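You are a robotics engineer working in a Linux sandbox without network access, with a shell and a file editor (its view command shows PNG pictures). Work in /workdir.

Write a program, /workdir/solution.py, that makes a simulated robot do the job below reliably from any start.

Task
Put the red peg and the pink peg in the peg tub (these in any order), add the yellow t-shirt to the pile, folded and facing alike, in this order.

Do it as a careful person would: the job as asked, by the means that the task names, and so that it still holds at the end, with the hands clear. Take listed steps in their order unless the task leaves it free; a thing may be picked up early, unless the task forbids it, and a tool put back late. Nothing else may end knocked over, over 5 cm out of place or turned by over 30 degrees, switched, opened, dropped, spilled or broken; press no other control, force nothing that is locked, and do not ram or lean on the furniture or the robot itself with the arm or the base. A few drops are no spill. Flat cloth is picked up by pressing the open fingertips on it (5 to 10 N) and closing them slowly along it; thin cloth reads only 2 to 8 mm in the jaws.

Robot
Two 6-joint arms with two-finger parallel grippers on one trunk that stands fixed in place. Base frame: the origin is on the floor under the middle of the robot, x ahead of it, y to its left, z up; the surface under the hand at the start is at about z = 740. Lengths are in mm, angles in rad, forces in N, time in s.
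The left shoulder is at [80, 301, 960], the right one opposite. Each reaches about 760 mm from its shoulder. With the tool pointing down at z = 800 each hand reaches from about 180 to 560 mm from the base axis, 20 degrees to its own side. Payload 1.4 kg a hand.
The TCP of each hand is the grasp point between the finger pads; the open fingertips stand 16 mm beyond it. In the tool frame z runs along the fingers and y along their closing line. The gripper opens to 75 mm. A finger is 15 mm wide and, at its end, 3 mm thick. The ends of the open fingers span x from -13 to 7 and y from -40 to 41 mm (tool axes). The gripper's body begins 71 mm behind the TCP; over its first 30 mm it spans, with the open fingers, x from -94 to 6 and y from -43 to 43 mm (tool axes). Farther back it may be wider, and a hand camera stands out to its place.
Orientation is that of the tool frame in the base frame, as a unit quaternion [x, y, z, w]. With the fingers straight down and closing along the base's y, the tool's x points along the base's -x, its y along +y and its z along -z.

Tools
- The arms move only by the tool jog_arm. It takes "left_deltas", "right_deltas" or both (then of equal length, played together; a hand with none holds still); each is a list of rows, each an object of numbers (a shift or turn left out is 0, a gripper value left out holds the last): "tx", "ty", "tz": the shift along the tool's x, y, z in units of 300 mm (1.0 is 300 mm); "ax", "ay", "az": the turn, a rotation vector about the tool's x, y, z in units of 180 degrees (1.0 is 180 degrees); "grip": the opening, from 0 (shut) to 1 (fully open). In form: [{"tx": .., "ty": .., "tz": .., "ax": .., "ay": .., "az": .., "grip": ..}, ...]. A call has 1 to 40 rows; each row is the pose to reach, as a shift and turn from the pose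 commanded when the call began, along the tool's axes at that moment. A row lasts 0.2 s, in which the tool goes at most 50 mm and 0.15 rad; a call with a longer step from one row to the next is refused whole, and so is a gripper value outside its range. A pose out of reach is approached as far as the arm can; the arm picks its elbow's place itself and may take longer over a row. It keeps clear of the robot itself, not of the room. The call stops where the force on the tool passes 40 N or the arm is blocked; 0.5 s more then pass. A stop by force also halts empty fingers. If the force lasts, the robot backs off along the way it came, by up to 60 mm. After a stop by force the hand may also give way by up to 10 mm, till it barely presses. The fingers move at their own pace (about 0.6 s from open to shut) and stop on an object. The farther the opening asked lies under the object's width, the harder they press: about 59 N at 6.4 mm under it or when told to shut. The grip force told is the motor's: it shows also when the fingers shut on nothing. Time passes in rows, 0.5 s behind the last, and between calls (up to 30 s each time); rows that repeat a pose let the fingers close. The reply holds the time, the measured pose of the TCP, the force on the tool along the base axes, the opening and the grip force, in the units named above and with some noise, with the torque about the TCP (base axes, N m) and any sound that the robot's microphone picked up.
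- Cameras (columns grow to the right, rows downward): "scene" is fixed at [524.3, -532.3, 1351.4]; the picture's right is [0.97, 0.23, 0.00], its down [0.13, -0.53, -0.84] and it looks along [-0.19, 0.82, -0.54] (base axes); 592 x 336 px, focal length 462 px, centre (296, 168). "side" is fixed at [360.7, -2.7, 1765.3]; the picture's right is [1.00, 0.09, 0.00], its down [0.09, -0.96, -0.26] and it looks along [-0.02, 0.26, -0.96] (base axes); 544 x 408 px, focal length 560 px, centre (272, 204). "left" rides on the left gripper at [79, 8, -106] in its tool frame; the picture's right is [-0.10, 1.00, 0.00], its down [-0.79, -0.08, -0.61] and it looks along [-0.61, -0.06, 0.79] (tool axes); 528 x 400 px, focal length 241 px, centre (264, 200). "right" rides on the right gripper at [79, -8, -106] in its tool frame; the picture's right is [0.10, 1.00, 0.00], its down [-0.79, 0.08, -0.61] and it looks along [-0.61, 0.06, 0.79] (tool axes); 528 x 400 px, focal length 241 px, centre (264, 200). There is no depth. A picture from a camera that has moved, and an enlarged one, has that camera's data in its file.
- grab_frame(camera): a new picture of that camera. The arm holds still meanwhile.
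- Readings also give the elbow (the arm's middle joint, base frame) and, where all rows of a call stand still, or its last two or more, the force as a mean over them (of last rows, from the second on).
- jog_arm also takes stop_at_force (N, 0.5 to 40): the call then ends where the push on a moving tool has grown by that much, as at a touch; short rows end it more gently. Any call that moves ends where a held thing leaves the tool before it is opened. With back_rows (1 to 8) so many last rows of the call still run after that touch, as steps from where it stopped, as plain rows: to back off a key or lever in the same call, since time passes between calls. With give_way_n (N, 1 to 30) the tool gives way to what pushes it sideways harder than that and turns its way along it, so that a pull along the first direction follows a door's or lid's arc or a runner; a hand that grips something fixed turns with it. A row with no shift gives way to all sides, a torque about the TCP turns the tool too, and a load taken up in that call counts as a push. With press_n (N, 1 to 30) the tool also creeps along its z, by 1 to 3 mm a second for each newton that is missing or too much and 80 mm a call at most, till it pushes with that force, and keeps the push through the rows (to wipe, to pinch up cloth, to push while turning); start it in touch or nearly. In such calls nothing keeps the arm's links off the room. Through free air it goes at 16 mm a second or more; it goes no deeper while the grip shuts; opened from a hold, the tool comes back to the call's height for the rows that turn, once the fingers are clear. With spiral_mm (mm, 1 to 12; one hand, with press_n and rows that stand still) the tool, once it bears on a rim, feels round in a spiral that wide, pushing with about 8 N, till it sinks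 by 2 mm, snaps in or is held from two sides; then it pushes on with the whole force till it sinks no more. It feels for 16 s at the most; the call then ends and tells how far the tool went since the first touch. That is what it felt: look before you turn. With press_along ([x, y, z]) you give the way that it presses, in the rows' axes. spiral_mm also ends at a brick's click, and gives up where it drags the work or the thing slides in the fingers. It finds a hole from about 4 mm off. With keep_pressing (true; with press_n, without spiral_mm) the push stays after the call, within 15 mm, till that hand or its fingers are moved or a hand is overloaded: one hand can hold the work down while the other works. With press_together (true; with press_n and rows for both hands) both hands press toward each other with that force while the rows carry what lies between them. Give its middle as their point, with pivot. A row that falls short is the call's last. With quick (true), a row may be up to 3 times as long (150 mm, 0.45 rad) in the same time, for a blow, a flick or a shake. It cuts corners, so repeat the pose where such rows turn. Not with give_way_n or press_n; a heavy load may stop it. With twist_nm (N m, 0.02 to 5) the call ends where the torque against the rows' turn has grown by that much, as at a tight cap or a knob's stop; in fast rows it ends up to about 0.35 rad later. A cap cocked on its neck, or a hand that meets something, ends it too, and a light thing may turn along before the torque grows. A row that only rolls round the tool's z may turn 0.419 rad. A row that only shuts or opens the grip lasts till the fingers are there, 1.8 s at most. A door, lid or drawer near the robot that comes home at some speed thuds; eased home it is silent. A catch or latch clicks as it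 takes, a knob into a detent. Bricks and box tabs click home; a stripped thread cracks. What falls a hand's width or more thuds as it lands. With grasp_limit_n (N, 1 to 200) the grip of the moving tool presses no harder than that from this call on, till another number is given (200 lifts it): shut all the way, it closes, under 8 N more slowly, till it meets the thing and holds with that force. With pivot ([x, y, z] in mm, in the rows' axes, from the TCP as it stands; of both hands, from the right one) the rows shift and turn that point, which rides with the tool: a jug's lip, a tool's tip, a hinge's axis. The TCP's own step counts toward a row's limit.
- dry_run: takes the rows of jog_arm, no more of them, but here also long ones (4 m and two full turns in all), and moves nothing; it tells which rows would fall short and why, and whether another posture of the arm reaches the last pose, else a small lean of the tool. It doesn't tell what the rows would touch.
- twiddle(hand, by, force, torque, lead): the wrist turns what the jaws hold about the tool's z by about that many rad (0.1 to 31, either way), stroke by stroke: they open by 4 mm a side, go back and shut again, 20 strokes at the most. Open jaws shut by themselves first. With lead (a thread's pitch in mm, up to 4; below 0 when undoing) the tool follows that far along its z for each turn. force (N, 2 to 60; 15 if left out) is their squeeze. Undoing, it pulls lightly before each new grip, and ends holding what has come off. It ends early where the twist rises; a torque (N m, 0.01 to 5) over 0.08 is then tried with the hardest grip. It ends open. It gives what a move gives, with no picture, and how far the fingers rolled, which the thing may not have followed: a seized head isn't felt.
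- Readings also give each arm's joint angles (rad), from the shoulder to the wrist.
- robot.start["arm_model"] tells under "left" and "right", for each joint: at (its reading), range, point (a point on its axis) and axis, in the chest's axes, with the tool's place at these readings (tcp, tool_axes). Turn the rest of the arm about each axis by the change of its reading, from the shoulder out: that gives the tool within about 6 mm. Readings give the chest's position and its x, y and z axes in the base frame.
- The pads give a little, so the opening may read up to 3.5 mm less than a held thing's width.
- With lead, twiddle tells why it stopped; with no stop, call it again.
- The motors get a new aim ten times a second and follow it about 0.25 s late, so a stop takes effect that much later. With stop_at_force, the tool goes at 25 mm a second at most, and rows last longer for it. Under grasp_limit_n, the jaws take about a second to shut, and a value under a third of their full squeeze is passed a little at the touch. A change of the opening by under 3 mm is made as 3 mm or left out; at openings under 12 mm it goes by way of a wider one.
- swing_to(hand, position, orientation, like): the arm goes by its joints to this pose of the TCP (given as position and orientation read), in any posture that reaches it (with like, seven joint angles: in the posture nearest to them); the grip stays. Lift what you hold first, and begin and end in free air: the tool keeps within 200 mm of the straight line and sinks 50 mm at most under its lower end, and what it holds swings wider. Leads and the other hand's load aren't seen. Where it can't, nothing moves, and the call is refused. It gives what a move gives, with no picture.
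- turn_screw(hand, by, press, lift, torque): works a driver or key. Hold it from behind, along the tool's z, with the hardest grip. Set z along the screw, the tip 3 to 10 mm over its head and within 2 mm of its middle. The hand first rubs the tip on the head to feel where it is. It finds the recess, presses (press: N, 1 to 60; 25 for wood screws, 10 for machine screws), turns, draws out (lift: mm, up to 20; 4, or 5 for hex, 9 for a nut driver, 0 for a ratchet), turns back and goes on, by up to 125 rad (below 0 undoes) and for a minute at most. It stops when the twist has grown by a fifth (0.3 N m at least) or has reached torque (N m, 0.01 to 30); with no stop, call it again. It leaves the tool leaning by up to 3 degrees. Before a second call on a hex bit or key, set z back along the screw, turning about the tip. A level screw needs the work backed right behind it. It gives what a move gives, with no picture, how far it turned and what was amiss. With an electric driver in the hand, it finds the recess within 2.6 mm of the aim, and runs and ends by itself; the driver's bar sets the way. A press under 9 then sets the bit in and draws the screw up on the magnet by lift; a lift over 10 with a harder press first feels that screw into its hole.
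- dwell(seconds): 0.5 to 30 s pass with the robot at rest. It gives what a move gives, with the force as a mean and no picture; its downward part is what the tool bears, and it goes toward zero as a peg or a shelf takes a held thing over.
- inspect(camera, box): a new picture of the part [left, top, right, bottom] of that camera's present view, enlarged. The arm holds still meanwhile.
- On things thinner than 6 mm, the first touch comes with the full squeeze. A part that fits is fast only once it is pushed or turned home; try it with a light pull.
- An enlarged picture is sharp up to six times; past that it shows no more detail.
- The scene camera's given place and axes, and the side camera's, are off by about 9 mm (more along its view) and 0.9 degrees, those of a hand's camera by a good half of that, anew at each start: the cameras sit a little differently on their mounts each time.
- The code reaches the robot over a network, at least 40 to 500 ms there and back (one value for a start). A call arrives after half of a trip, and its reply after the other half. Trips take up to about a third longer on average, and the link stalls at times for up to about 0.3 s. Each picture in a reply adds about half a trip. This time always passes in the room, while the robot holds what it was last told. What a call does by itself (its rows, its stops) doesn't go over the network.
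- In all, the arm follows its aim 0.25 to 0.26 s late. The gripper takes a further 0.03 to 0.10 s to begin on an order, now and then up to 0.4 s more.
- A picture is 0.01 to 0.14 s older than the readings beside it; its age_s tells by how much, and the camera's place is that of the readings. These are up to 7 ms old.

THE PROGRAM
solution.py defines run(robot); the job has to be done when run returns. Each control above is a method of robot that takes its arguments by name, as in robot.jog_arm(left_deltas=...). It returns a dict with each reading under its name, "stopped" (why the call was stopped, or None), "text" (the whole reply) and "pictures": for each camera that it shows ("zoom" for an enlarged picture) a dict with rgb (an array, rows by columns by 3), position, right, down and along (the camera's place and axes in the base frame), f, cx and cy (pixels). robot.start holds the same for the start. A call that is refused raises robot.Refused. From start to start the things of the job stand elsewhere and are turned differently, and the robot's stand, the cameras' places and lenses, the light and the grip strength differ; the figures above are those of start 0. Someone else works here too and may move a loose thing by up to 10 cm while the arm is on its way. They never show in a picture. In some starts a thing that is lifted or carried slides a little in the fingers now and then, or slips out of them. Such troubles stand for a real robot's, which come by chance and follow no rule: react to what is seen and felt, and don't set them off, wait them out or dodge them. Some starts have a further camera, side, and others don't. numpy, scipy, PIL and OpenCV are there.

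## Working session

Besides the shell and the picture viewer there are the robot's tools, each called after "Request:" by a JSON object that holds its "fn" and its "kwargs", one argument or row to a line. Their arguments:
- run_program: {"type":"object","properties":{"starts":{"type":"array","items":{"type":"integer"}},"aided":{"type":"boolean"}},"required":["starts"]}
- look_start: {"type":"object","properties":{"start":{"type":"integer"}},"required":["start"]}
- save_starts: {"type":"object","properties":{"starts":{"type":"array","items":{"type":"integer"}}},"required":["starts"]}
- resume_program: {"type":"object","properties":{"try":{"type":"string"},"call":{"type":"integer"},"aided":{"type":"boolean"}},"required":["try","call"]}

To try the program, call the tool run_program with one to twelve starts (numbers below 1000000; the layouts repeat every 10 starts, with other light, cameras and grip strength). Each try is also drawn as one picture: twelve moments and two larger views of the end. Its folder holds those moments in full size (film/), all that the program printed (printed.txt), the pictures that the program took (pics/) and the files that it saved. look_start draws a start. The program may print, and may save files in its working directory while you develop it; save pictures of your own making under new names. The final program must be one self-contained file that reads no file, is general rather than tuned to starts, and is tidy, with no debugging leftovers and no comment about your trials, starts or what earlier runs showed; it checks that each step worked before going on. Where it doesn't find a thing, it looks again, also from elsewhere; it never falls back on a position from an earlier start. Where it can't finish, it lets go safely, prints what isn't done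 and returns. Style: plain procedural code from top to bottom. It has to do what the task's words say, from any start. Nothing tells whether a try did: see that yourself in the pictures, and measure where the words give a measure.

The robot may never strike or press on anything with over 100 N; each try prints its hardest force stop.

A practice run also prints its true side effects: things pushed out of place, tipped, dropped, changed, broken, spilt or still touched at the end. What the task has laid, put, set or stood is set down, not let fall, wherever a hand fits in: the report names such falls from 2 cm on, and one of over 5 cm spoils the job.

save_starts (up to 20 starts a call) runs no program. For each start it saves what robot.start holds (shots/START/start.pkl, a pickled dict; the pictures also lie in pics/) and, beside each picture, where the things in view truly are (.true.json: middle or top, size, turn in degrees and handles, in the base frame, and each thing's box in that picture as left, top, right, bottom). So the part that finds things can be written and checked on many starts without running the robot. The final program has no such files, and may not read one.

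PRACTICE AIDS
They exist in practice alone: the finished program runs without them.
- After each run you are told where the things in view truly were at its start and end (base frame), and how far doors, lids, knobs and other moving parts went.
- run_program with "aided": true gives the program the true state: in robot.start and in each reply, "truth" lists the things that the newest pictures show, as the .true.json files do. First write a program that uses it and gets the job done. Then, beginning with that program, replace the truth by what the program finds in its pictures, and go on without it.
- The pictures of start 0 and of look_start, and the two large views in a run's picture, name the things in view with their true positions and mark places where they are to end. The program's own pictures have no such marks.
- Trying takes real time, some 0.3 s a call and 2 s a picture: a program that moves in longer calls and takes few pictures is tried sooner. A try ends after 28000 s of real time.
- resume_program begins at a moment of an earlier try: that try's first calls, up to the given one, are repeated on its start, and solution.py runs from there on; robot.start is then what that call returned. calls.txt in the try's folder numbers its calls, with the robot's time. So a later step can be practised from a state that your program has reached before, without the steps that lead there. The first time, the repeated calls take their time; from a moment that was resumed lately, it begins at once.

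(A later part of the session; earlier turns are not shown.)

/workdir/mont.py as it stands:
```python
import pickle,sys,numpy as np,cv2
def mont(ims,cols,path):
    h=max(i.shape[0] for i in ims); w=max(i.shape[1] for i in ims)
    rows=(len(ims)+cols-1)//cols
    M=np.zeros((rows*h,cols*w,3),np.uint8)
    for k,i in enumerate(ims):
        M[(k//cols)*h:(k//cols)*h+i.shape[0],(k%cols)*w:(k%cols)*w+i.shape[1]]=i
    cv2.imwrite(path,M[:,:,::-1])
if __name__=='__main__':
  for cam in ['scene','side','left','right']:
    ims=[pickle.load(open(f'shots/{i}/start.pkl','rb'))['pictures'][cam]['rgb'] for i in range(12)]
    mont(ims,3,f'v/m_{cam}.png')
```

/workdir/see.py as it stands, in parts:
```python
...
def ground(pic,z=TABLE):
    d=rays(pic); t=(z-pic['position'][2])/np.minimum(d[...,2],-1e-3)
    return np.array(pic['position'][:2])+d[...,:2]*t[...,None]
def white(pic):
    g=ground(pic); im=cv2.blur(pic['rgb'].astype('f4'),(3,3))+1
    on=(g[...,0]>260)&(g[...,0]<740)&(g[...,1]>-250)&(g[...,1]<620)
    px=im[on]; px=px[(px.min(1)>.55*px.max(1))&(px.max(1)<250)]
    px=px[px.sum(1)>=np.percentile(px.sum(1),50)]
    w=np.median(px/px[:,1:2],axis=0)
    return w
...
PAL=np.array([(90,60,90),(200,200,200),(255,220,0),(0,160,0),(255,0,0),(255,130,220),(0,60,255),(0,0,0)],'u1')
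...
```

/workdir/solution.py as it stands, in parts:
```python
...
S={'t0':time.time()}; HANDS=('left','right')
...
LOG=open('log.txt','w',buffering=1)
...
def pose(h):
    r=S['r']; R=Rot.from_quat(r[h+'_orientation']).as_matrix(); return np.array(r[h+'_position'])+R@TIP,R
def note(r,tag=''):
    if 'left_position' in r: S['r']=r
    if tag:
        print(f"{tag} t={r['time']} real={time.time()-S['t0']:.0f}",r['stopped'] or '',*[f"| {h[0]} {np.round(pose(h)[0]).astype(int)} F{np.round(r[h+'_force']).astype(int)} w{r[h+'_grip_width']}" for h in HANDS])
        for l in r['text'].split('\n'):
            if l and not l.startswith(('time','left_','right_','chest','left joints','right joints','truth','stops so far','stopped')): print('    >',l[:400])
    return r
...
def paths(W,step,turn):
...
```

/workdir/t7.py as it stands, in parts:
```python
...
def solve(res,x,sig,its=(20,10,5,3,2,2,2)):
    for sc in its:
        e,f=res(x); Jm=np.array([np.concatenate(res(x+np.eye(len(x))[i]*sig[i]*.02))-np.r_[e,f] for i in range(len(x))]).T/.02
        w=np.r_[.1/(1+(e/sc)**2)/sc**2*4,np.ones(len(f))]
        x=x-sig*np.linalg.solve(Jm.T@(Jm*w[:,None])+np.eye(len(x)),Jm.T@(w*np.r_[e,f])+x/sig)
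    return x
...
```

```bash
mkdir -p /workdir/src && cd /workdir/src && cat > a_head.py <<'E'
"""Put two pegs in the peg tub, then fold the yellow t-shirt and lay it on the pile.

Lengths are in mm and angles in degrees unless a name says otherwise. A hand's pose is
that of its fingertips, in the base frame, after the correction found by calibrate().
"""
import cv2
import numpy as np

HANDS = ("left", "right")
SIDE = {"left": 1, "right": -1}
TABLE = 740.0
CLOTH = TABLE + 2
UP = np.array([0.0, 0.0, 1.0])

# The robot: fingertip in the tool frame, and per joint its dead band, sag and stiffness.
TIP = np.array([5.0, 0.0, 16.0])
PLAY = np.radians([0.35, 1.3, 1.15, 1.2, 0.75, 2.1])
SAG = np.radians([0.0, -0.08, 0.0, -0.6, -0.55, -0.6]) / 100
STIFFNESS = np.array([160.0, 160.0, 160.0, 30.0, 30.0, 20.0]) * 1000

# The flat t-shirt: u runs from the hem to the collar, v to the left of its middle.
HEM_CORNER = np.array([0.0, 166.5])
CUFF_CORNER = np.array([341.0, 261.0])
NECK = 434.0
HALF_OUTLINE = np.array([HEM_CORNER, (265, 166.5), (250, 205), CUFF_CORNER, (401, 156),
                         (438, 66), (449, 54), (437, 34), (NECK, 0)])
OUTLINE = np.vstack([HALF_OUTLINE[:-1] * [1, -1], HALF_OUTLINE[::-1]])

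UNKNOWN, BARE, YELLOW, GREEN, RED, PINK, BLUE, OTHER = range(8)

robot = None
now = {}
arms = {}
whites = {}


class Failed(Exception):
    """A step did not work, or cannot be done."""


# ---------------------------------------------------------------- geometry

def unit(angle):
    return np.array([np.cos(np.radians(angle)), np.sin(np.radians(angle))])


def heading(d):
    return float(np.degrees(np.arctan2(d[1], d[0])))


def wrap(angle, period=360.0):
    return (angle + period / 2) % period - period / 2


def at(xy, z):
    return np.array([xy[0], xy[1], z], float)


def rotation(vector):
    return cv2.Rodrigues(np.asarray(vector, float))[0]


def rotation_vector(R):
    w = np.array([R[2, 1] - R[1, 2], R[0, 2] - R[2, 0], R[1, 0] - R[0, 1]]) / 2
    size = np.linalg.norm(w)
    return w * np.arctan2(size, (np.trace(R) - 1) / 2) / max(size, 1e-12)


def from_quaternion(q):
    v = np.array(q[:3], float)
    size = np.linalg.norm(v)
    return rotation(v * 2 * np.arctan2(size, q[3]) / max(size, 1e-12))


def tool(yaw, tilt=0.0, toward=None):
    """Fingers down, closing across yaw, their tips swung out by tilt (toward yaw if not told)."""
    d = unit(yaw if toward is None else toward)
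    return (rotation(np.radians(tilt) * np.array([d[1], -d[0], 0]))
            @ rotation(np.radians(yaw) * UP) @ np.diag([-1.0, 1.0, -1.0]))


def to_base(frame, uv):
    """A frame on the table is (x, y, angle)."""
    return np.asarray(uv, float) @ np.array([unit(frame[2]), unit(frame[2] + 90)]) + frame[:2]


def to_frame(frame, xy):
    return (np.asarray(xy, float)[..., :2] - frame[:2]) @ np.array([unit(frame[2]), unit(frame[2] + 90)]).T


def offsets(points, polygon):
    """Signed distances of points from a polygon's edge."""
    sides = np.roll(polygon, -1, 0) - polygon
    d = points[:, None] - polygon
    d = d - np.clip((d * sides).sum(2) / (sides ** 2).sum(1), 0, 1)[..., None] * sides
    k = (d ** 2).sum(2).argmin(1)
    d, sides = d[np.arange(len(d)), k], sides[k]
    return np.linalg.norm(d, axis=1) * np.sign(d[:, 0] * sides[:, 1] - d[:, 1] * sides[:, 0])


def robust_fit(residuals, start, spread, scales):
    """Gauss-Newton with outliers weighted down and a normal prior around the start."""
    x = np.zeros(len(start))
    for scale in scales:
        e = residuals(start + x * spread)
        J = np.array([residuals(start + (x + d) * spread) - e for d in np.eye(len(x)) * 0.02]).T / 0.02
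        w = 0.4 / (scale ** 2 + e ** 2)
        x = x - np.linalg.solve(J.T @ (J * w[:, None]) + np.eye(len(x)), J.T @ (w * e) + x)
    return start + x * spread

E
cat > b_arm.py <<'E'

# ---------------------------------------------------------------- arms

def set_up_arms():
    now.update(robot.start if "left_position" in robot.start else robot.dwell(seconds=0.5))
    origin, axes = np.array(now["chest position"]), np.array(now["chest axes"])
    for hand in HANDS:
        model = robot.start["arm_model"][hand]
        limits = np.array(model["range"], float)
        used = limits[:, 1] - limits[:, 0] > 0.1
        axis = np.array(model["axis"])[used] @ axes
        u, _, v = np.linalg.svd((np.array(model["tool_axes"]) @ axes).T)
        arms[hand] = {
            "used": used, "limits": limits[used], "at": np.array(model["at"])[used],
            "point": np.array(model["point"])[used] @ axes + origin,
            "axis": axis / np.linalg.norm(axis, axis=1)[:, None],
            "tcp": np.array(model["tcp"]) @ axes + origin, "tool": u @ v,
            "fix": np.zeros(12), "lead": np.zeros(6), "opening": 75.0,
        }
        restart_from_reading(hand)


def joints(hand):
    return np.array(now[hand + "_joint angles"])[arms[hand]["used"]]


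def chain(hand, q):
    """The TCP, the tool's axes, and the joints' points and axes, at the angles q."""
    arm = arms[hand]
    R, shift, points, axes = np.eye(3), np.zeros(3), [], []
    for point, axis, by in zip(arm["point"], arm["axis"], q - arm["at"]):
        points.append(R @ point + shift)
        axes.append(R @ axis)
        turn = rotation(axis * by)
        shift, R = shift + R @ (point - turn @ point), R @ turn
    return R @ arm["tcp"] + shift, R @ arm["tool"], np.array(points), np.array(axes)


def corrected(link, fix):
    """Where fingertips and tool truly are, with the joints' zero errors and their sag."""
    tcp, R, points, axes = link
    tip = tcp + R @ TIP
    lever = np.cross(axes, tcp + R @ [10, 0, -100] - points)[:, 2]
    error = fix[:6] + SAG * lever
    return tip + error @ np.cross(axes, tip - points), rotation(error @ axes) @ R


def pose(hand):
    return corrected(chain(hand, joints(hand)), arms[hand]["fix"])


def solve_joints(hand, tip, R, q):
    """Joint readings near q that put the fingertips at this pose, or None."""
    arm = arms[hand]
    for _ in range(40):
        link = chain(hand, q)
        got, got_R = corrected(link, arm["fix"])
        error = np.r_[tip - got, 200 * rotation_vector(R @ got_R.T)]
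        if np.linalg.norm(error) < 0.3:
            return q
        J = np.vstack([np.cross(link[3], got - link[2]).T, 200 * link[3].T])
        step = J.T @ np.linalg.solve(J @ J.T + 50 * np.eye(6), error)
        q = q + step * min(1.0, 0.4 / np.abs(step).max())
        q = np.clip(q, arm["limits"][:, 0] + 0.05, arm["limits"][:, 1] - 0.05)
    return None


def outward(hand, place):
    return heading(np.asarray(place[:2]) - arms[hand]["point"][0][:2])


def reaching(hand, tip, yaw, least=0.0, toward=None, most=50.0):
    """The least tilted tool at this yaw that reaches tip with the elbow still bent."""
    arm = arms[hand]
    toward = outward(hand, tip) if toward is None else toward
    guess = np.array([np.radians(outward(hand, tip)), 0.5, 1.3, 1.0, 1.57, 0.0])
    for tilt in np.arange(least, most + 1, 2.0):
        R = tool(yaw, tilt, toward)
        q = solve_joints(hand, tip, R, guess)
        if q is not None and q[2] > 0.45 and abs(q[3]) < arm["limits"][3, 1] - 0.1:
            return R
    raise Failed(f"the {hand} hand cannot reach {np.round(tip)}")


def restart_from_reading(hand, lag=0.0):
    arm = arms[hand]
    q = joints(hand)
    arm["lead"] = arm["lead"] * lag
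    arm.update(q=q, aim=pose(hand), trim=np.zeros(6), push=0.0,
               sent=chain(hand, q + PLAY * arm["lead"])[:2])


def plan(paths, step):
    """Cut the paths into rows. Gives per hand a list of (state, commanded pose).

    A path is a list of (tip, tool, opening) or (tip, tool, opening, downward push); None keeps a
    value. Each joint is commanded ahead of its motion by its dead band.
    """
    state = {h: {k: arms[h][k] for k in ("aim", "q", "lead", "trim", "push", "opening", "sent")} for h in paths}
    rows = {h: [] for h in paths}
    for goals in zip(*paths.values()):
        legs, count = {}, 1
        for hand, (tip, R, opening, *push) in zip(paths, goals):
            old = state[hand]
            shift = np.zeros(3) if tip is None else np.asarray(tip, float) - old["aim"][0]
            turn = np.zeros(3) if R is None else rotation_vector(R @ old["aim"][1].T)
            legs[hand] = (old, shift, turn, old["opening"] if opening is None else opening, push[0] if push else 0.0)
            count = max(count, int(np.ceil(max(np.linalg.norm(shift) / step, np.linalg.norm(turn) / 0.125) - 1e-6)))
        for part in np.arange(1, count + 1) / count:
            new = {}
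            for hand, (old, shift, turn, opening, push) in legs.items():
                last = state[hand]
                aim = old["aim"][0] + shift * part, rotation(turn * part) @ old["aim"][1]
                q = solve_joints(hand, *aim, last["q"])
                if q is None:
                    raise Failed(f"the {hand} hand cannot reach {np.round(aim[0])}")
                lead = np.clip(last["lead"] + (q - last["q"]) / 0.004, -1, 1)
                trim = last["trim"] * (1 - np.abs(lead - last["lead"]) / 2)
                push = old["push"] + (push - old["push"]) * part
                _, _, points, axes = chain(hand, q)
                load = -push * np.cross(axes, aim[0] - points)[:, 2] / STIFFNESS
                limits = arms[hand]["limits"]
                command = np.clip(q + PLAY * lead + trim + load, limits[:, 0] + 0.01, limits[:, 1] - 0.01)
                new[hand] = dict(aim=aim, q=q, lead=lead, trim=trim, push=push, opening=opening,
                                 sent=chain(hand, command)[:2])
            add_rows(rows, state, new)
            state = new
    return rows


def add_rows(rows, last, new):
    """Add one step, split up where it is longer than a row may be."""
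    gaps = {h: (new[h]["sent"][0] - last[h]["sent"][0],
                rotation_vector(new[h]["sent"][1] @ last[h]["sent"][1].T)) for h in new}
    count = 1 + int(max(max(np.linalg.norm(d) / 49, np.linalg.norm(r) / 0.147) for d, r in gaps.values()))
    for hand, (shift, turn) in gaps.items():
        tcp, R = last[hand]["sent"]
        for part in np.arange(1, count + 1) / count:
            rows[hand].append(dict(new[hand], sent=(tcp + shift * part, rotation(turn * part) @ R)))


def as_deltas(hand, rows):
    tcp, R = arms[hand]["sent"]
    deltas = []
    for row in rows:
        values = np.r_[R.T @ (row["sent"][0] - tcp) / 300, rotation_vector(R.T @ row["sent"][1]) / np.pi,
                       row["opening"] / 75]
        deltas.append(dict(zip(("tx", "ty", "tz", "ax", "ay", "az", "grip"), map(float, values))))
    return deltas


def move(paths, step=40.0, **options):
    """Play the hands' paths together. Tells whether they ran to their end."""
    rows = plan(paths, step)
    while any(rows.values()):
        batch = {h: rows[h][:40] for h in rows}
        rows = {h: rows[h][40:] for h in rows}
        now.update(robot.jog_arm(**{h + "_deltas": as_deltas(h, batch[h]) for h in batch}, **options))
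        for hand in batch:
            arms[hand].update(batch[hand][-1])
        trace(paths)  #dev
        if now["stopped"] or "out of reach" in now["text"]:
            for hand in batch:
                restart_from_reading(hand, lag=0.0 if now["stopped"] else 1.0)
            return False
    return True


def is_clear(paths):
    """Whether the paths can be played without an arm meeting the robot."""
    try:
        rows = plan(paths, 60.0)
    except Failed:
        return False
    picked = np.unique(np.linspace(0, len(rows[next(iter(rows))]) - 1, 12).round().astype(int))
    reply = robot.dry_run(**{h + "_deltas": as_deltas(h, [rows[h][i] for i in picked]) for h in rows})
    if "short" in reply["text"]: say("  dry", reply["text"][:260])  #dev
    return "short" not in reply["text"]


def settle(hands, within=2.5):
    """Take out what friction has left between the aim and the reading."""
    for _ in range(3):
        off = [h for h in hands if np.linalg.norm(pose(h)[0] - arms[h]["aim"][0]) > within]
        if not off:
            return
        for hand in off:
            arm = arms[hand]
            arm["trim"] = arm["trim"] + np.clip(arm["q"] - joints(hand), -0.03, 0.03)
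        move({h: [(None, None, None)] for h in off})


def go(hand, tip, R, opening=None, clear=850.0):
    """Bring one hand to a pose, travelling no lower than clear."""
    here = arms[hand]["aim"][0]
    path = [(tip, R, opening)]
    if np.linalg.norm(tip[:2] - here[:2]) > 40:
        if tip[2] < clear:
            path.insert(0, (at(tip, clear), R, opening))
        if here[2] < clear - 20:
            path.insert(0, (at(here, clear), None, None))
    if not move({hand: path}):
        raise Failed(f"the {hand} hand was held up on its way")


def resting(hand):
    place = arms[hand]["point"][0][:2] + [210, SIDE[hand] * 60]
    return at(place, 930), tool(SIDE[hand] * 10), None


def rest(*hands):
    """Lift the hands and draw them back to their own sides."""
    if not move({h: [(at(arms[h]["aim"][0], max(arms[h]["aim"][0][2], 870)), None, None), resting(h)] for h in hands}):
        raise Failed("a hand was held up on its way back")

E
cat > c_see.py <<'E'

# ---------------------------------------------------------------- pictures

def camera_pose(view, fix=None):
    """The place and axes of a view's camera; a hand's camera with its arm's correction."""
    if view["link"] is None:
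        return view["place"], view["axes"]
    fix = arms[view["camera"]]["fix"] if fix is None else fix
    tip, R = corrected(view["link"], fix)
    return tip + R @ (view["place"] + fix[9:12] - TIP), R @ rotation(fix[6:9]) @ view["axes"]


def project(view, points):
    place, axes = camera_pose(view)
    d = (points - place) @ axes
    return d[..., :2] / np.maximum(d[..., 2:], 1e-3) * view["f"] + view["centre"]


def on_plane(view, pixels, z, fix=None):
    """Where the pixels' rays meet the height z, and about how many mm a pixel spans there."""
    place, axes = camera_pose(view, fix)
    rays = np.c_[(pixels - view["centre"]) / view["f"], np.ones(len(pixels))] @ axes.T
    down = np.maximum(-rays[:, 2], 0.02)
    depth = (place[2] - z) / down
    span = depth * np.sqrt(np.linalg.norm(rays, axis=1) / down) / view["f"]
    return place[:2] + rays[:, :2] * depth[:, None], span


def hand_mask(view, opening):
    """The pixels of a hand camera that its own gripper covers."""
    mask = np.zeros(view["rgb"].shape[:2], np.uint8)
    tip, R = corrected(view["link"], arms[view["camera"]]["fix"])
    half = opening / 2
    parts = [[(10, -95, -50), (10, 95, -50), (-94, 95, -100), (-94, -95, -100), (20, 95, -80), (20, -95, -80)]]
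    for s in (-1, 1):
        parts.append([(x, s * (half + y), z) for x, y, z in
                      ((9, -3, 18), (9, 6, 18), (12, -4, -55), (12, 36, -50), (-35, -4, -55), (-14, -3, 18))])
    for part in parts:
        corners = project(view, tip + (np.array(part) - TIP) @ R.T)
        cv2.fillConvexPoly(mask, cv2.convexHull(np.clip(corners, -3000, 3000).astype(np.int32)), 1)
    return mask > 0


def table_colour(view):
    """The colour of the bare table in this camera, which serves as its white."""
    grid = np.mgrid[260:740:10, -250:620:10].reshape(2, -1).T
    u, v = project(view, np.c_[grid, np.full(len(grid), TABLE)]).astype(int).T
    rows, columns = view["rgb"].shape[:2]
    inside = (u >= 0) & (u < columns) & (v >= 0) & (v < rows)
    colours = cv2.blur(view["rgb"], (3, 3))[v[inside], u[inside]] + 1.0
    colours = colours[(colours.min(1) > 0.6 * colours.max(1)) & (colours.max(1) < 250)]
    if len(colours) < 30:
        return np.array([1.03, 1.0, 0.85])
    colours = colours[colours.sum(1) >= np.median(colours.sum(1))]
    return np.median(colours / colours[:, 1:2], axis=0)


def colour_labels(rgb, white):
    image = cv2.GaussianBlur(rgb.astype(np.float32), (0, 0), 0.7) / white + 4
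    a, b = np.log(image[..., 0] / image[..., 1]), np.log(image[..., 2] / image[..., 1])
    chroma, hue, light = np.hypot(a, b), np.degrees(np.arctan2(b, a)), image.max(2)
    labels = np.where(chroma < 0.38, BARE, OTHER).astype(np.uint8)
    for label, least, first, last in ((OTHER, 0.2, -160, -115), (YELLOW, 0.38, -100, -65), (GREEN, 0.5, -165, -125),
                                      (RED, 0.38, -25, 14), (PINK, 0.25, 20, 50), (BLUE, 0.3, 115, 170)):
        labels[(chroma > least) & (hue > first) & (hue < last)] = label
    labels[light < 0.22 * np.percentile(light, 80)] = UNKNOWN
    return labels


def as_view(camera, picture):
    view = {"camera": camera, "rgb": picture["rgb"], "f": picture["f"], "link": None,
            "centre": np.array([picture["cx"], picture["cy"]]), "place": np.array(picture["position"], float),
            "axes": np.array([picture["right"], picture["down"], picture["along"]], float).T}
    if camera in HANDS:
        R = from_quaternion(now[camera + "_orientation"])
        view.update(link=chain(camera, joints(camera)), axes=R.T @ view["axes"],
                    place=(view["place"] - now[camera + "_position"]) @ R)
    if camera not in whites:
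        whites[camera] = table_colour(view)
    view["labels"] = colour_labels(view["rgb"], whites[camera])
    if camera in HANDS:
        view["labels"][hand_mask(view, now[camera + "_grip_width"])] = UNKNOWN
    return view


def look(camera):
    if camera in HANDS:
        now.update(robot.dwell(seconds=0.5))
    reply = robot.grab_frame(camera=camera)
    seen(reply)  #dev
    return as_view(camera, reply["pictures"][camera])


def look_from_above(hand, place, yaw, height=1000.0):
    """A view of a place on the table, with the hand's camera well above it and a little before it."""
    tip = at(np.asarray(place[:2]) - unit(yaw) * 0.15 * (height - TABLE), height)
    R = reaching(hand, tip, yaw)
    tip = tip - at(R[:2, 2] / -R[2, 2] * 0.6 * (height - TABLE), 0)
    go(hand, tip, reaching(hand, tip, yaw), 0.0)
    return look(hand)


def top_view(view, frame, box, z):
    """The labels on a 1 mm grid over box = (first u, last u, first v, last v) of a frame, at height z."""
    uv = np.moveaxis(np.mgrid[box[0]:box[1], box[2]:box[3]], 0, -1) + 0.5
    xy = to_base(frame, uv)
    pixels = project(view, np.dstack([xy, np.full(xy.shape[:2], z)])) - 0.5
    return cv2.remap(view["labels"], np.clip(pixels, -9, 9000).astype(np.float32), None, cv2.INTER_NEAREST)


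def blobs(mask, bridge):
    """The connected parts of a mask, gaps and holes closed, as arrays of grid points; largest first."""
    kernel = cv2.getStructuringElement(cv2.MORPH_ELLIPSE, (bridge, bridge))
    closed = cv2.morphologyEx(mask.astype(np.uint8), cv2.MORPH_CLOSE, kernel)
    found = []
    for contour in cv2.findContours(closed, cv2.RETR_EXTERNAL, cv2.CHAIN_APPROX_SIMPLE)[0]:
        if cv2.contourArea(contour) > 150:
            found.append(np.argwhere(cv2.drawContours(np.zeros_like(closed), [contour], 0, 1, -1)) + 0.5)
    return sorted(found, key=len, reverse=True)


def rectangle(points):
    """The smallest rectangle round the points, as (x, y, angle of its length, length, width)."""
    (x, y), (a, b), angle = cv2.minAreaRect(points.astype(np.float32))
    return np.array([x, y, wrap(angle + (90 if b > a else 0), 180), max(a, b), min(a, b)])


def find_things(view, label, z, bridge):
    """The patches of one colour on the table, as arrays of base (x, y)."""
    box = (180, 860, -260, 740)
    labels = top_view(view, np.zeros(3), box, z)
    return [points + [box[0], box[2]] for points in blobs(labels == label, bridge)]


def cloth_edge(view, most):
    """Pixels along which yellow meets the bare table."""
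    labels, near = view["labels"], np.ones((3, 3), np.uint8)
    yellow, bare = (labels == YELLOW).astype(np.uint8), (labels == BARE).astype(np.uint8)
    yellow = cv2.morphologyEx(yellow, cv2.MORPH_OPEN, np.ones((5, 5), np.uint8))
    edge = (yellow & cv2.dilate(bare, near)) | (bare & cv2.dilate(yellow, near))
    edge &= cv2.erode((labels == YELLOW).astype(np.uint8) | bare, np.ones((5, 5), np.uint8), borderValue=0)
    pixels = np.argwhere(edge)[:, ::-1] + 0.5
    return pixels[np.linspace(0, len(pixels) - 1, min(most, len(pixels))).astype(int)]


# ---------------------------------------------------------------- finding the shirt, calibration

def search_shirt(views):
    """The flat shirt's frame, roughly, from any views: the placing of the outline that covers most yellow."""
    box, cell = (40, 940, -500, 700), 10
    votes = 0
    for view in views:
        labels = top_view(view, np.zeros(3), box, CLOTH)
        votes = votes + cv2.resize((labels == YELLOW) - 0.5 * (labels == BARE), None, fx=1 / cell, fy=1 / cell,
                                   interpolation=cv2.INTER_AREA)
    best, middle = (0.0, None), np.array([225.0, 0.0])
    for angle in range(-180, 180, 5):
        shape = to_base(np.array([320, 320, angle]), OUTLINE - middle) / cell
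        mask = cv2.fillPoly(np.zeros((64, 64), np.float32), [shape[:, ::-1].round().astype(np.int32)], 1)
        score = cv2.filter2D(np.clip(votes, -1, 1), -1, mask / mask.sum(), borderType=cv2.BORDER_CONSTANT)
        if score.max() > best[0]:
            place = (np.array(np.unravel_index(score.argmax(), score.shape)) + 0.5) * cell + [box[0], box[2]]
            best = score.max(), np.r_[place - unit(angle) * middle[0], angle]
    return best[1] if best[0] > 0.5 else None


def shirt_edge(view, frame, most):
    """The cloth's edge pixels that lie near the outline in this frame, and are seen sharply."""
    pixels = cloth_edge(view, 2000)
    points, span = on_plane(view, pixels, CLOTH)
    pixels = pixels[(np.abs(offsets(to_frame(frame, points), OUTLINE)) < 25 + 15 * span) & (span < 3.2)]
    return pixels[np.linspace(0, len(pixels) - 1, min(most, len(pixels))).astype(int)]


def fit_shirt(views, frame, keep=None):
    """The shirt's frame fitted to the edges seen, and the share of them that it explains."""
    points = np.vstack([on_plane(v, shirt_edge(v, frame, 300), CLOTH)[0] for v in views])
    if keep is not None:
        points = points[keep(to_frame(frame, points))]
    if len(points) < 40:
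        return frame, 0.0
    frame = robust_fit(lambda f: offsets(to_frame(f, points), OUTLINE), frame, np.array([50, 50, 15]),
                       (30, 20, 12, 8, 5, 3, 3))
    return frame, float(np.mean(np.abs(offsets(to_frame(frame, points), OUTLINE)) < 7))


def find_fingertips(views):
    """The open fingertips in the tool frame and in the picture: they alone stay dark in all views."""
    light = np.max([cv2.GaussianBlur(v["rgb"].max(2) / np.percentile(v["rgb"].max(2), 80), (0, 0), 0.7)
                    for v in views], axis=0)
    points = np.array([[5.5, -40.2, 16], [5.5, 40.2, 16]])
    d = (points - views[0]["place"]) @ views[0]["axes"]
    found = []
    for u, v in (d[:, :2] / d[:, 2:] * views[0]["f"] + views[0]["centre"] - 25).astype(int):
        patch = light[v:v + 55, u:u + 50]
        dark = patch < (np.percentile(patch, 3) + np.percentile(patch, 80)) / 2
        _, parts, sizes, _ = cv2.connectedComponentsWithStats(dark.astype(np.uint8))
        rows, columns = np.nonzero(parts == 1 + sizes[1:, cv2.CC_STAT_AREA].argmax())
        found.append((u + columns[rows <= rows.min() + 1].mean() + 0.5, v + rows.min()))
    return points, np.array(found)


def calibration_views(frame):
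    """Each hand looks at the shirt from high up and from where it will later work."""
    views = {}
    x, y = to_base(frame, (225, 0)) - [225, 0]
    for hand, s in SIDE.items():
        views[hand] = []
        for dx, dy, z, yaw, tilt, toward in ((60, 160, 990, -15, 10, None), (190, 110, 990, -90, 14, None),
                                             (270, 210, 860, 10, 22, 10), (170, 60, 920, 45, 10, None),
                                             (60, -90, 860, -55, 27, -55)):
            tip = np.array([max(x + dx, 300), np.clip(y, -50, 110) + s * dy, z])
            go(hand, tip, reaching(hand, tip, s * yaw, tilt, None if toward is None else s * toward), 75.0)
            views[hand].append(look(hand))
        rest(hand)
    return views


def calibrate(views, frame):
    """Fit the joints' zero errors, the cameras' mounts and the shirt's frame so that all views agree."""
    edges = {h: [shirt_edge(v, frame, 90) for v in views[h]] for h in HANDS}
    tips = {h: find_fingertips(views[h]) for h in HANDS}

    def misfits(x):
        found = []
        for hand, fix in zip(HANDS, x[:24].reshape(2, 12)):
            for view, pixels in zip(views[hand], edges[hand]):
                points, span = on_plane(view, pixels, CLOTH, fix)
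                found.append(offsets(to_frame(x[24:], points), OUTLINE) / (0.6 * span + 0.25))
            view = views[hand][0]
            d = (tips[hand][0] - view["place"] - fix[9:12]) @ rotation(fix[6:9]) @ view["axes"]
            found.append(np.tile((d[:, :2] / d[:, 2:] * view["f"] + view["centre"] - tips[hand][1]).ravel(), 12))
        return found

    spread = np.repeat([0.012, 0.04, 0.008, 4.5], 3)
    x = robust_fit(lambda x: np.concatenate(misfits(x)), np.r_[np.zeros(24), frame],
                   np.r_[spread, spread, 30, 30, 8], (20, 12, 8, 5, 3, 2, 2, 2))
    errors = [np.median(np.abs(e)) for e in misfits(x) if len(e) > 20]
    say("calibration", np.round(errors, 1), x[24:].round(1), np.degrees(x[:6]).round(1), np.degrees(x[12:18]).round(1))  #dev
    if len(errors) < 9 or np.mean(np.array(errors) < 3) < 0.85:
        return None
    for hand, fix in zip(HANDS, x[:24].reshape(2, 12)):
        arms[hand]["fix"] = fix
        arms[hand]["aim"] = corrected(chain(hand, arms[hand]["q"]), fix)
    return x[24:]


def find_shirt_and_calibrate():
    views = [as_view(camera, picture) for camera, picture in robot.start["pictures"].items()]
    rest(*HANDS)
    for attempt in range(3):
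        frame = search_shirt(views)
        if frame is not None:
            frame = calibrate(calibration_views(fit_shirt(views, frame)[0]), fit_shirt(views, frame)[0])
        if frame is not None:
            return frame
        views = [look("scene")]
        for hand, s in SIDE.items():
            views.append(look_from_above(hand, (440 + 30 * attempt, 80 + s * 80), -s * 70))
            rest(hand)
    raise Failed("the flat yellow t-shirt was not found")

E
cat > d_pegs.py <<'E'

# ---------------------------------------------------------------- pegs

PEG_HEIGHT = 16.0
TUB_RIM = TABLE + 35
SEARCH_PLACES = ((360, 310), (560, 430), (360, 520), (520, 200), (400, 50))


def nearest(candidates, near):
    return min(candidates, key=lambda c: np.linalg.norm(c[:2] - near[:2])) if candidates else None


def see_peg(view, colour, near, z=TABLE + PEG_HEIGHT / 2):
    """The peg of this colour as a rectangle, along its middle line; None if it is not wholly in view."""
    pegs = []
    for points in find_things(view, colour, z, 9):
        spread, directions = np.linalg.eigh(np.cov(points.T))
        frame = np.r_[points.mean(0), wrap(heading(directions[:, 1]), 180)]
        u, v = to_frame(frame, points).T
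        if 62 < np.ptp(u) < 105 and np.ptp(v) < 42:
            pegs.append(np.r_[to_base(frame, ((u.min() + u.max()) / 2, 0)), frame[2], np.ptp(u), np.ptp(v)])
    return nearest(pegs, near)


def see_tub(view, near):
    """The tub's rim as a rectangle, or None."""
    tubs = [rectangle(points) for points in find_things(view, GREEN, TUB_RIM, 13) if len(points) > 8000]
    return nearest([t for t in tubs if 120 < t[3] < 175 and 72 < t[4] < 125], near)


def search(name, see, near, yaw, height):
    """Look where a thing was last seen, then from other places; gives the view and the thing."""
    for k, place in enumerate((near[:2], near[:2]) + SEARCH_PLACES):
        try:
            view = look_from_above("left", place, yaw + 35 * (k == 1), height if k == 0 else 980)
        except Failed:
            continue
        found = see(view, near)
        if found is None:
            found = see(look("scene"), near)
            if found is not None:
                view = look_from_above("left", found, yaw, 980)
                found = see(view, found)
        if found is not None:
            return view, found
    raise Failed(f"the {name} was not found")


def find_tub(near):
    return search("peg tub", see_tub, near, 70, 930)


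def release_pose(tub, across):
    """The pose for letting go of a peg in the tub: as low as the fingers fit in over its near wall."""
    out = outward("left", tub)
    side = unit(tub[2] + 90) * np.sign(unit(tub[2] + 90) @ unit(out))
    place, choices = tub[:2] + side * across, []
    for off in (0, -15, 15, -28, 28):
        for yaw in (tub[2] + off - 180, tub[2] + off, tub[2] + off + 180):
            if not -60 <= yaw - out <= 108:
                continue
            try:
                R = reaching("left", at(place, TABLE + 15), yaw)
            except Failed:
                continue
            roll = np.degrees(np.arctan2(R[:2, 2] @ side, -R[2, 2]))
            pitch = np.degrees(np.arcsin(-R[2, 0]))
            gap = 44 + across - 14 * np.cos(np.radians(roll))
            z = max(TABLE + 7 + 11 * abs(R[2, 1]),
                    TUB_RIM + 2 + 14 * np.sin(np.radians(roll)) - gap * np.tan(np.radians(70 - max(roll, 0))))
            choices.append((z + 0.15 * abs(off) + 0.25 * abs(pitch), at(place, z), R, pitch))
    if not choices:
        raise Failed("the peg tub is out of reach")
    return min(choices, key=lambda c: c[0])[1:]


def holds_peg():
    return 6 < now["left_grip_width"] < 30


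def pick_peg(name, colour, near, pitch):
    """Take the peg by its middle, the tool pitched as it will be in the tub as far as there is room."""
    see = lambda view, near: see_peg(view, colour, near)
    peg = search(name, see, near, 0, 900)[1]
    for _ in range(4):
        for tilt in np.arange(pitch, -25, -8):
            R = tool(peg[2], tilt)
            grip = at(peg[:2] + R[:2, 2] * 6, TABLE + 4)
            above = [(grip + UP * 110, R, 38.0), (grip + UP * 32, R, 38.0)]
            if is_clear({"left": above + [(grip, R, 38.0)]}):
                break
        else:
            raise Failed(f"the {name} is out of reach")
        move({"left": above[bool(np.linalg.norm(grip - arms["left"]["aim"][0]) < 60):]})
        settle(["left"])
        again = see(look("left"), peg)
        say(name, peg.round(), None if again is None else again.round())  #dev
        if again is None:
            peg = search(name, see, peg, 0, 900)[1]
        elif np.linalg.norm(again[:2] - peg[:2]) > 10 or abs(wrap(again[2] - peg[2], 180)) > 12:
            peg = again
        else:
            break
    else:
        return peg, False
    grip[:2] += (again[:2] - peg[:2]) @ R[:2, 1] * R[:2, 1]
    if move({"left": [(grip + UP * 24, R, None), (grip, R, None)]}, step=6):
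        move({"left": [(None, None, 0.0)]}, grasp_limit_n=20)
    move({"left": [(grip + UP * 30, None, None), (grip + UP * 120, None, None)]}, step=30)
    return again, holds_peg()


def place_peg(tub, across):
    """Carry the peg to the tub, see that the tub is still there, and set the peg down in it."""
    for _ in range(3):
        tip, R, _ = release_pose(tub, across)
        above = at(tip[:2] - unit(outward("left", tip)) * 45, 865)
        R_above = reaching("left", above, heading(-R[:2, 0]), np.degrees(np.arccos(-R[2, 2])), most=56)
        if not move({"left": [(above, R_above, None)]}, step=35) or not holds_peg():
            return tub, False
        again = see_tub(look("left"), tub)
        say("tub", tub.round(), None if again is None else again.round())  #dev
        if again is not None and np.linalg.norm(again[:2] - tub[:2]) < 15:
            break
        tub = find_tub(tub)[1]
    tip, R, _ = release_pose(tub, across)
    move({"left": [(at(tip, TUB_RIM + 35), R, None)]}, step=25)
    settle(["left"])
    move({"left": [(tip, R, None)]}, step=10)
    width = now["left_grip_width"]
    move({"left": [(None, None, width + 10), (None, None, None), (tip - R[:, 2] * 25 + UP * 15, None, None),
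                   (above, R_above, None)]}, step=25, grasp_limit_n=200)
    return tub, True


def is_in_tub(view, colour, tub):
    labels = top_view(view, tub[:3], (-68, 68, -44, 44), TABLE + 20)
    return (labels == colour).sum() > 150


def put_pegs_in_tub():
    """Gives the names of the pegs that are not in the tub."""
    tub = find_tub(np.array(SEARCH_PLACES[1], float))[1]
    missing = []
    for name, colour, across in (("red peg", RED, 14), ("pink peg", PINK, -9)):
        peg = np.array(SEARCH_PLACES[0], float)
        try:
            for _ in range(5):
                peg, held = pick_peg(name, colour, peg, release_pose(tub, across)[2])
                if held:
                    tub = place_peg(tub, across)[0]
                    view, tub = find_tub(tub)
                    if is_in_tub(view, colour, tub):
                        break
            else:
                missing.append(name)
        except Failed as reason:
            print(reason)
            missing.append(name)
    return missing

E
cat > z_dev.py <<'E'

import time, pickle, traceback
T0=time.time(); LOG=open('log.txt','w',buffering=1); NP=[0]; TRUTH={}
np.set_printoptions(suppress=True,linewidth=200)
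import builtins
def say(*a): builtins.print(*a,file=LOG)
print=say
def trace(paths):
    import sys
    s=f"  {sys._getframe(2).f_code.co_name}:{sys._getframe(2).f_lineno} t={now['time']} r={time.time()-T0:.0f}"
    for h in paths:
        p=pose(h)[0]; s+=f" |{h[0]} {p.round().astype(int)} e{(p-arms[h]['aim'][0]).round().astype(int)} F{np.round(now[h+'_force']).astype(int)} w{now[h+'_grip_width']}"
    say(s,now['stopped'] or '')
    for l in now['text'].split('\n'):
        if l and not l.startswith(('time','left_','right_','chest','left joints','right joints','truth','stops so far','stopped')): say('    >',l[:300])
def seen(reply):
    for t in reply.get('truth',[]): TRUTH[t['name']]=t
_as_view=as_view
def as_view(camera,picture):
    v=_as_view(camera,picture); NP[0]+=1
    c,R=camera_pose(v); pickle.dump(dict(v,place=c,axes=R,link=None,raw={k:v[k] for k in('place','axes','link')},truth=dict(TRUTH)),open(f'view{NP[0]:03d}_{camera}.pkl','wb')); say(f'  view{NP[0]:03d}_{camera}')
    return v
def shirt_truth():
    t=TRUTH.get('yellow t-shirt')
    if t: say('   truth',np.array(t['own_corners']).astype(int).tolist(),t['neck'],t['top_z'])
def run(the_robot):
    global robot
    robot=the_robot; seen(robot.start)
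    try: main()
    except Exception: say(traceback.format_exc())
E
cat > x1.py <<'E'
def main():
    set_up_arms()
    frame=find_shirt_and_calibrate()
    tub=None
    say(put_pegs_in_tub())
    for place,yaw,tilt in (((330,frame[1]+215),0,0),((520,frame[1]+300),0,22),((420,frame[1]+210),-88,30)):
        R=tool(yaw,tilt); go('left',at(place,758),R,30.); settle(['left']); move({'left':[(at(place,741),R,None)]},step=5)
        for f in (3,6,9,12):
            move({'left':[(None,None,None,f)]}); a=arms['left']
            say('     dq',np.degrees(joints('left')-a['q']).round(2),'lead',a['lead'].round(1),now['left_torque'])
        move({'left':[(at(place,790),R,None)]})
    rest('left')
E
cat > ../mk.sh <<'E'
#!/bin/sh
cd /workdir/src && cat a_head.py b_arm.py c_see.py d_pegs.py $(ls e_*.py 2>/dev/null) z_dev.py $1 > ../solution.py && python3 -m py_compile ../solution.py
E
chmod +x ../mk.sh; ../mk.sh x1.py; cd ..; cat > t10.py <<'E'
import pickle,sys,os,numpy as np,cv2,time
os.makedirs('/tmp/w',exist_ok=True); os.chdir('/tmp/w'); sys.path.insert(0,'/workdir')
import solution as S
from mont import mont
from see import PAL
class R: pass
ims=[]
for i in range(20):
    S.robot=R(); S.robot.start=pickle.load(open(f'/workdir/shots/{i}/start.pkl','rb')); S.whites.clear(); S.set_up_arms()
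    V=[S.as_view(c,p) for c,p in S.robot.start['pictures'].items() if c!='side']; t=time.time()
    f=S.search_shirt(V); print(i,f,S.fit_shirt(V,f),round(time.time()-t,2),[S.see_tub(v,np.zeros(2)) is not None for v in V])
    if i<6:
        for v in V[1:]:
            im=v['rgb'].copy(); im[v['labels']==0]=im[v['labels']==0]//2+[100,0,100]; ims.append(im)
mont(ims[:8],4,'/workdir/v/p.png')
E
python3 t10.py
```

```text
0 [260.  55.   0.] (array([262.05535106,  59.81176125,   0.75122954]), 0.5111111111111111) 0.35 [False, False, False]
1 [210.  95.   0.] (array([215.83123718, 100.67197412,   0.72118147]), 0.5455555555555556) 0.3 [True, False, False]
2 [260.  55.   0.] (array([259.23954762,  57.63072286,  -1.30525646]), 0.59) 0.26 [False, False, False]
3 [270.  95.   0.] (array([272.88215039, 103.51118211,  -1.32243373]), 0.7744444444444445) 0.27 [True, False, False]
4 [260.  95.   0.] (array([256.54592234,  84.35778357,   3.44219632]), 0.40444444444444444) 0.27 [True, False, False]
5 [260.  95.   0.] (array([264.15616256,  93.0639181 ,   0.54484495]), 0.64) 0.29 [True, False, False]
6 [210. 155.   0.] (array([214.45016337, 143.60587638,   1.74872816]), 0.5555555555555556) 0.25 [True, True, False]
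7 [260. 115.   0.] (array([266.15962135, 116.54846959,   1.14031762]), 0.9116666666666666) 0.25 [True, False, False]
8 [260. 145.   0.] (array([260.90052738, 148.1200381 ,  -1.33074048]), 0.6122222222222222) 0.26 [True, True, False]
9 [250.  55.   0.] (array([252.03942205,  45.1571215 ,  -0.18908872]), 0.6055555555555555) 0.26 [True, False, False]
10 [270.  55.   0.] (array([266.34040436,  54.22937894,   0.6874425 ]), 0.7966666666666666) 0.28 [True, False, False]
11 [220. 105.   0.] (array([218.99607157,  98.19713311,   1.40001008]), 0.7477777777777778) 0.25 [True, False, False]
12 [260.  35.   0.] (array([258.70526288,  42.74927035,  -0.9325122 ]), 0.6666666666666666) 0.27 [True, False, False]
13 [250. 105.   0.] (array([261.01202217, 113.72620597,  -1.32516352]), 0.4955555555555556) 0.27 [True, False, True]
14 [250. 105.   0.] (array([253.44705053, 104.51811003,   0.860399  ]), 0.59) 0.25 [True, False, False]
15 [260.  95.   0.] (array([266.35995397,  96.53644154,   0.08066421]), 0.7444444444444445) 0.26 [True, False, False]
16 [200. 145.   0.] (array([207.38464372, 136.45585701,   0.82005809]), 0.6144444444444445) 0.26 [True, True, False]
17 [260. 125.   0.] (array([260.54069094, 132.39345151,  -1.16314316]), 0.67) 0.25 [True, False, False]
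18 [250. 155.   0.] (array([251.84020337, 157.87051116,   0.60365151]), 0.7622222222222222) 0.26 [True, True, False]
19 [260.  45.   0.] (array([250.97732851,  46.07198692,  -0.68092079]), 0.7311111111111112) 0.3 [True, False, False]
```

View /workdir/v/p.png

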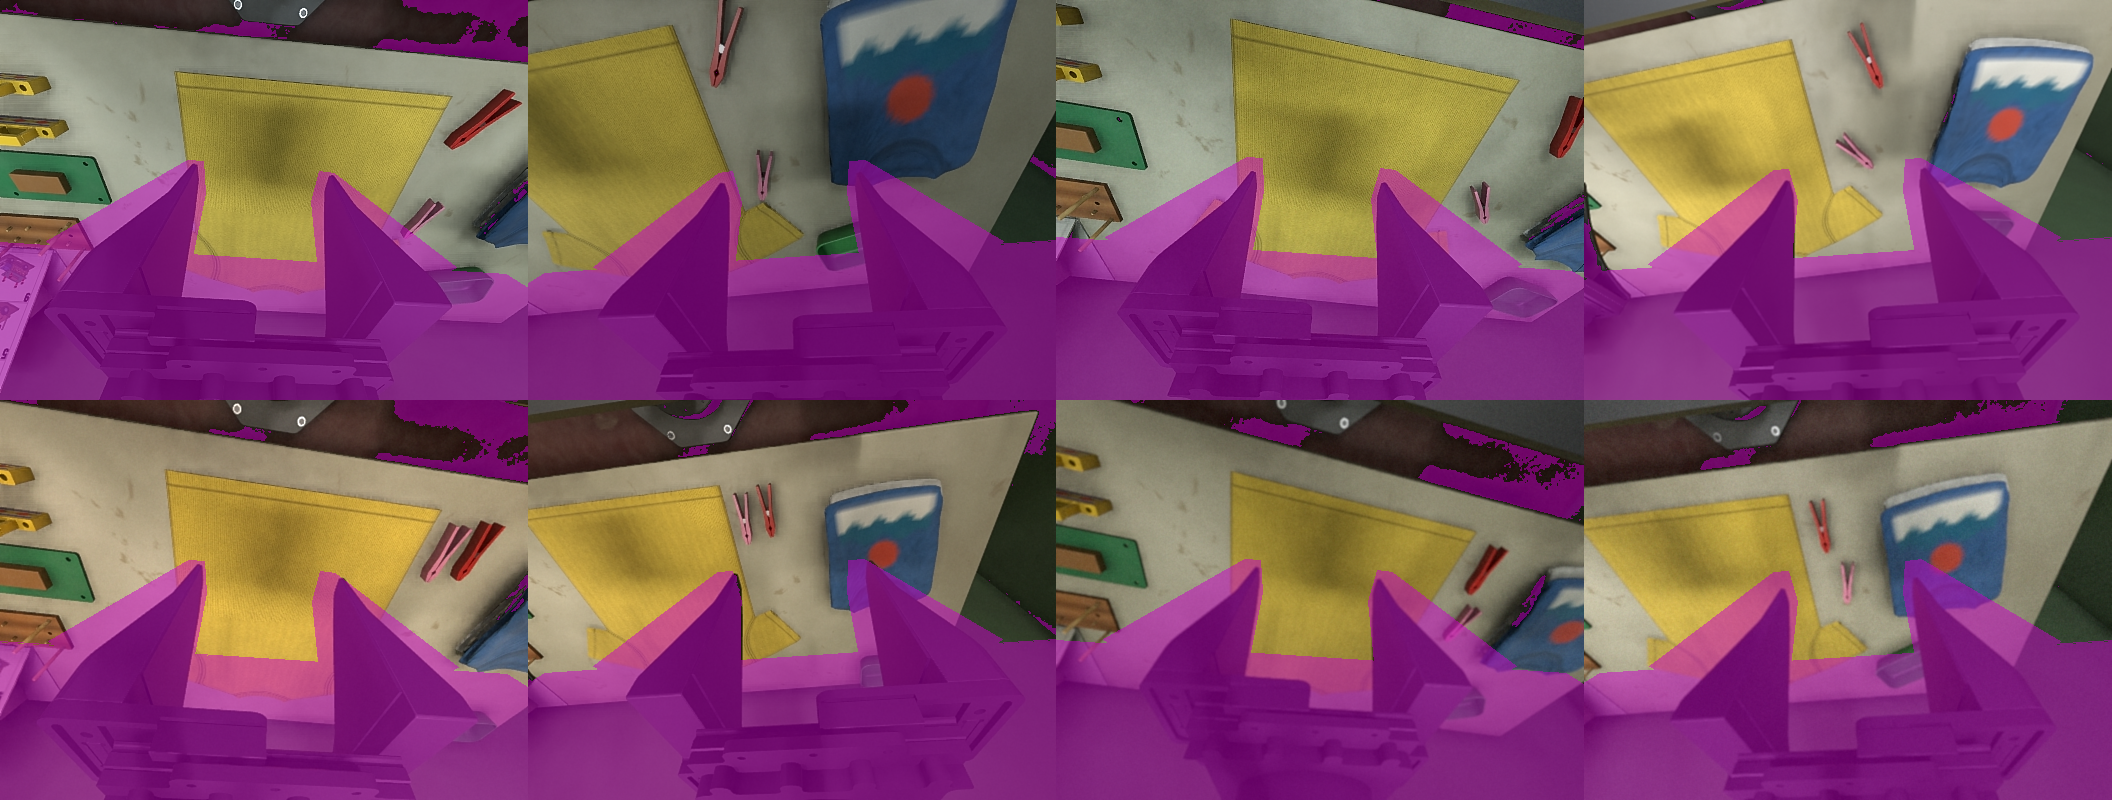

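```bash
cd /workdir && python3 - <<'E'
s=open('src/c_see.py').read()
s=s.replace("[(10, -95, -50), (10, 95, -50), (-94, 95, -100), (-94, -95, -100), (20, 95, -80), (20, -95, -80)]","[(x, s * y, z) for s in (-1, 1) for x, y, z in ((8, 70, -64), (-94, 70, -100), (20, 60, -90))]")
s=s.replace("((9, -3, 18), (9, 6, 18), (12, -4, -55), (12, 36, -50), (-35, -4, -55), (-14, -3, 18))","((8, -2, 17), (8, 6, 17), (10, -3, -68), (10, 30, -52), (-35, -3, -68), (-14, -2, 17))")
open('src/c_see.py','w').write(s)
E
./mk.sh x1.py
```

```text
(no output)
```

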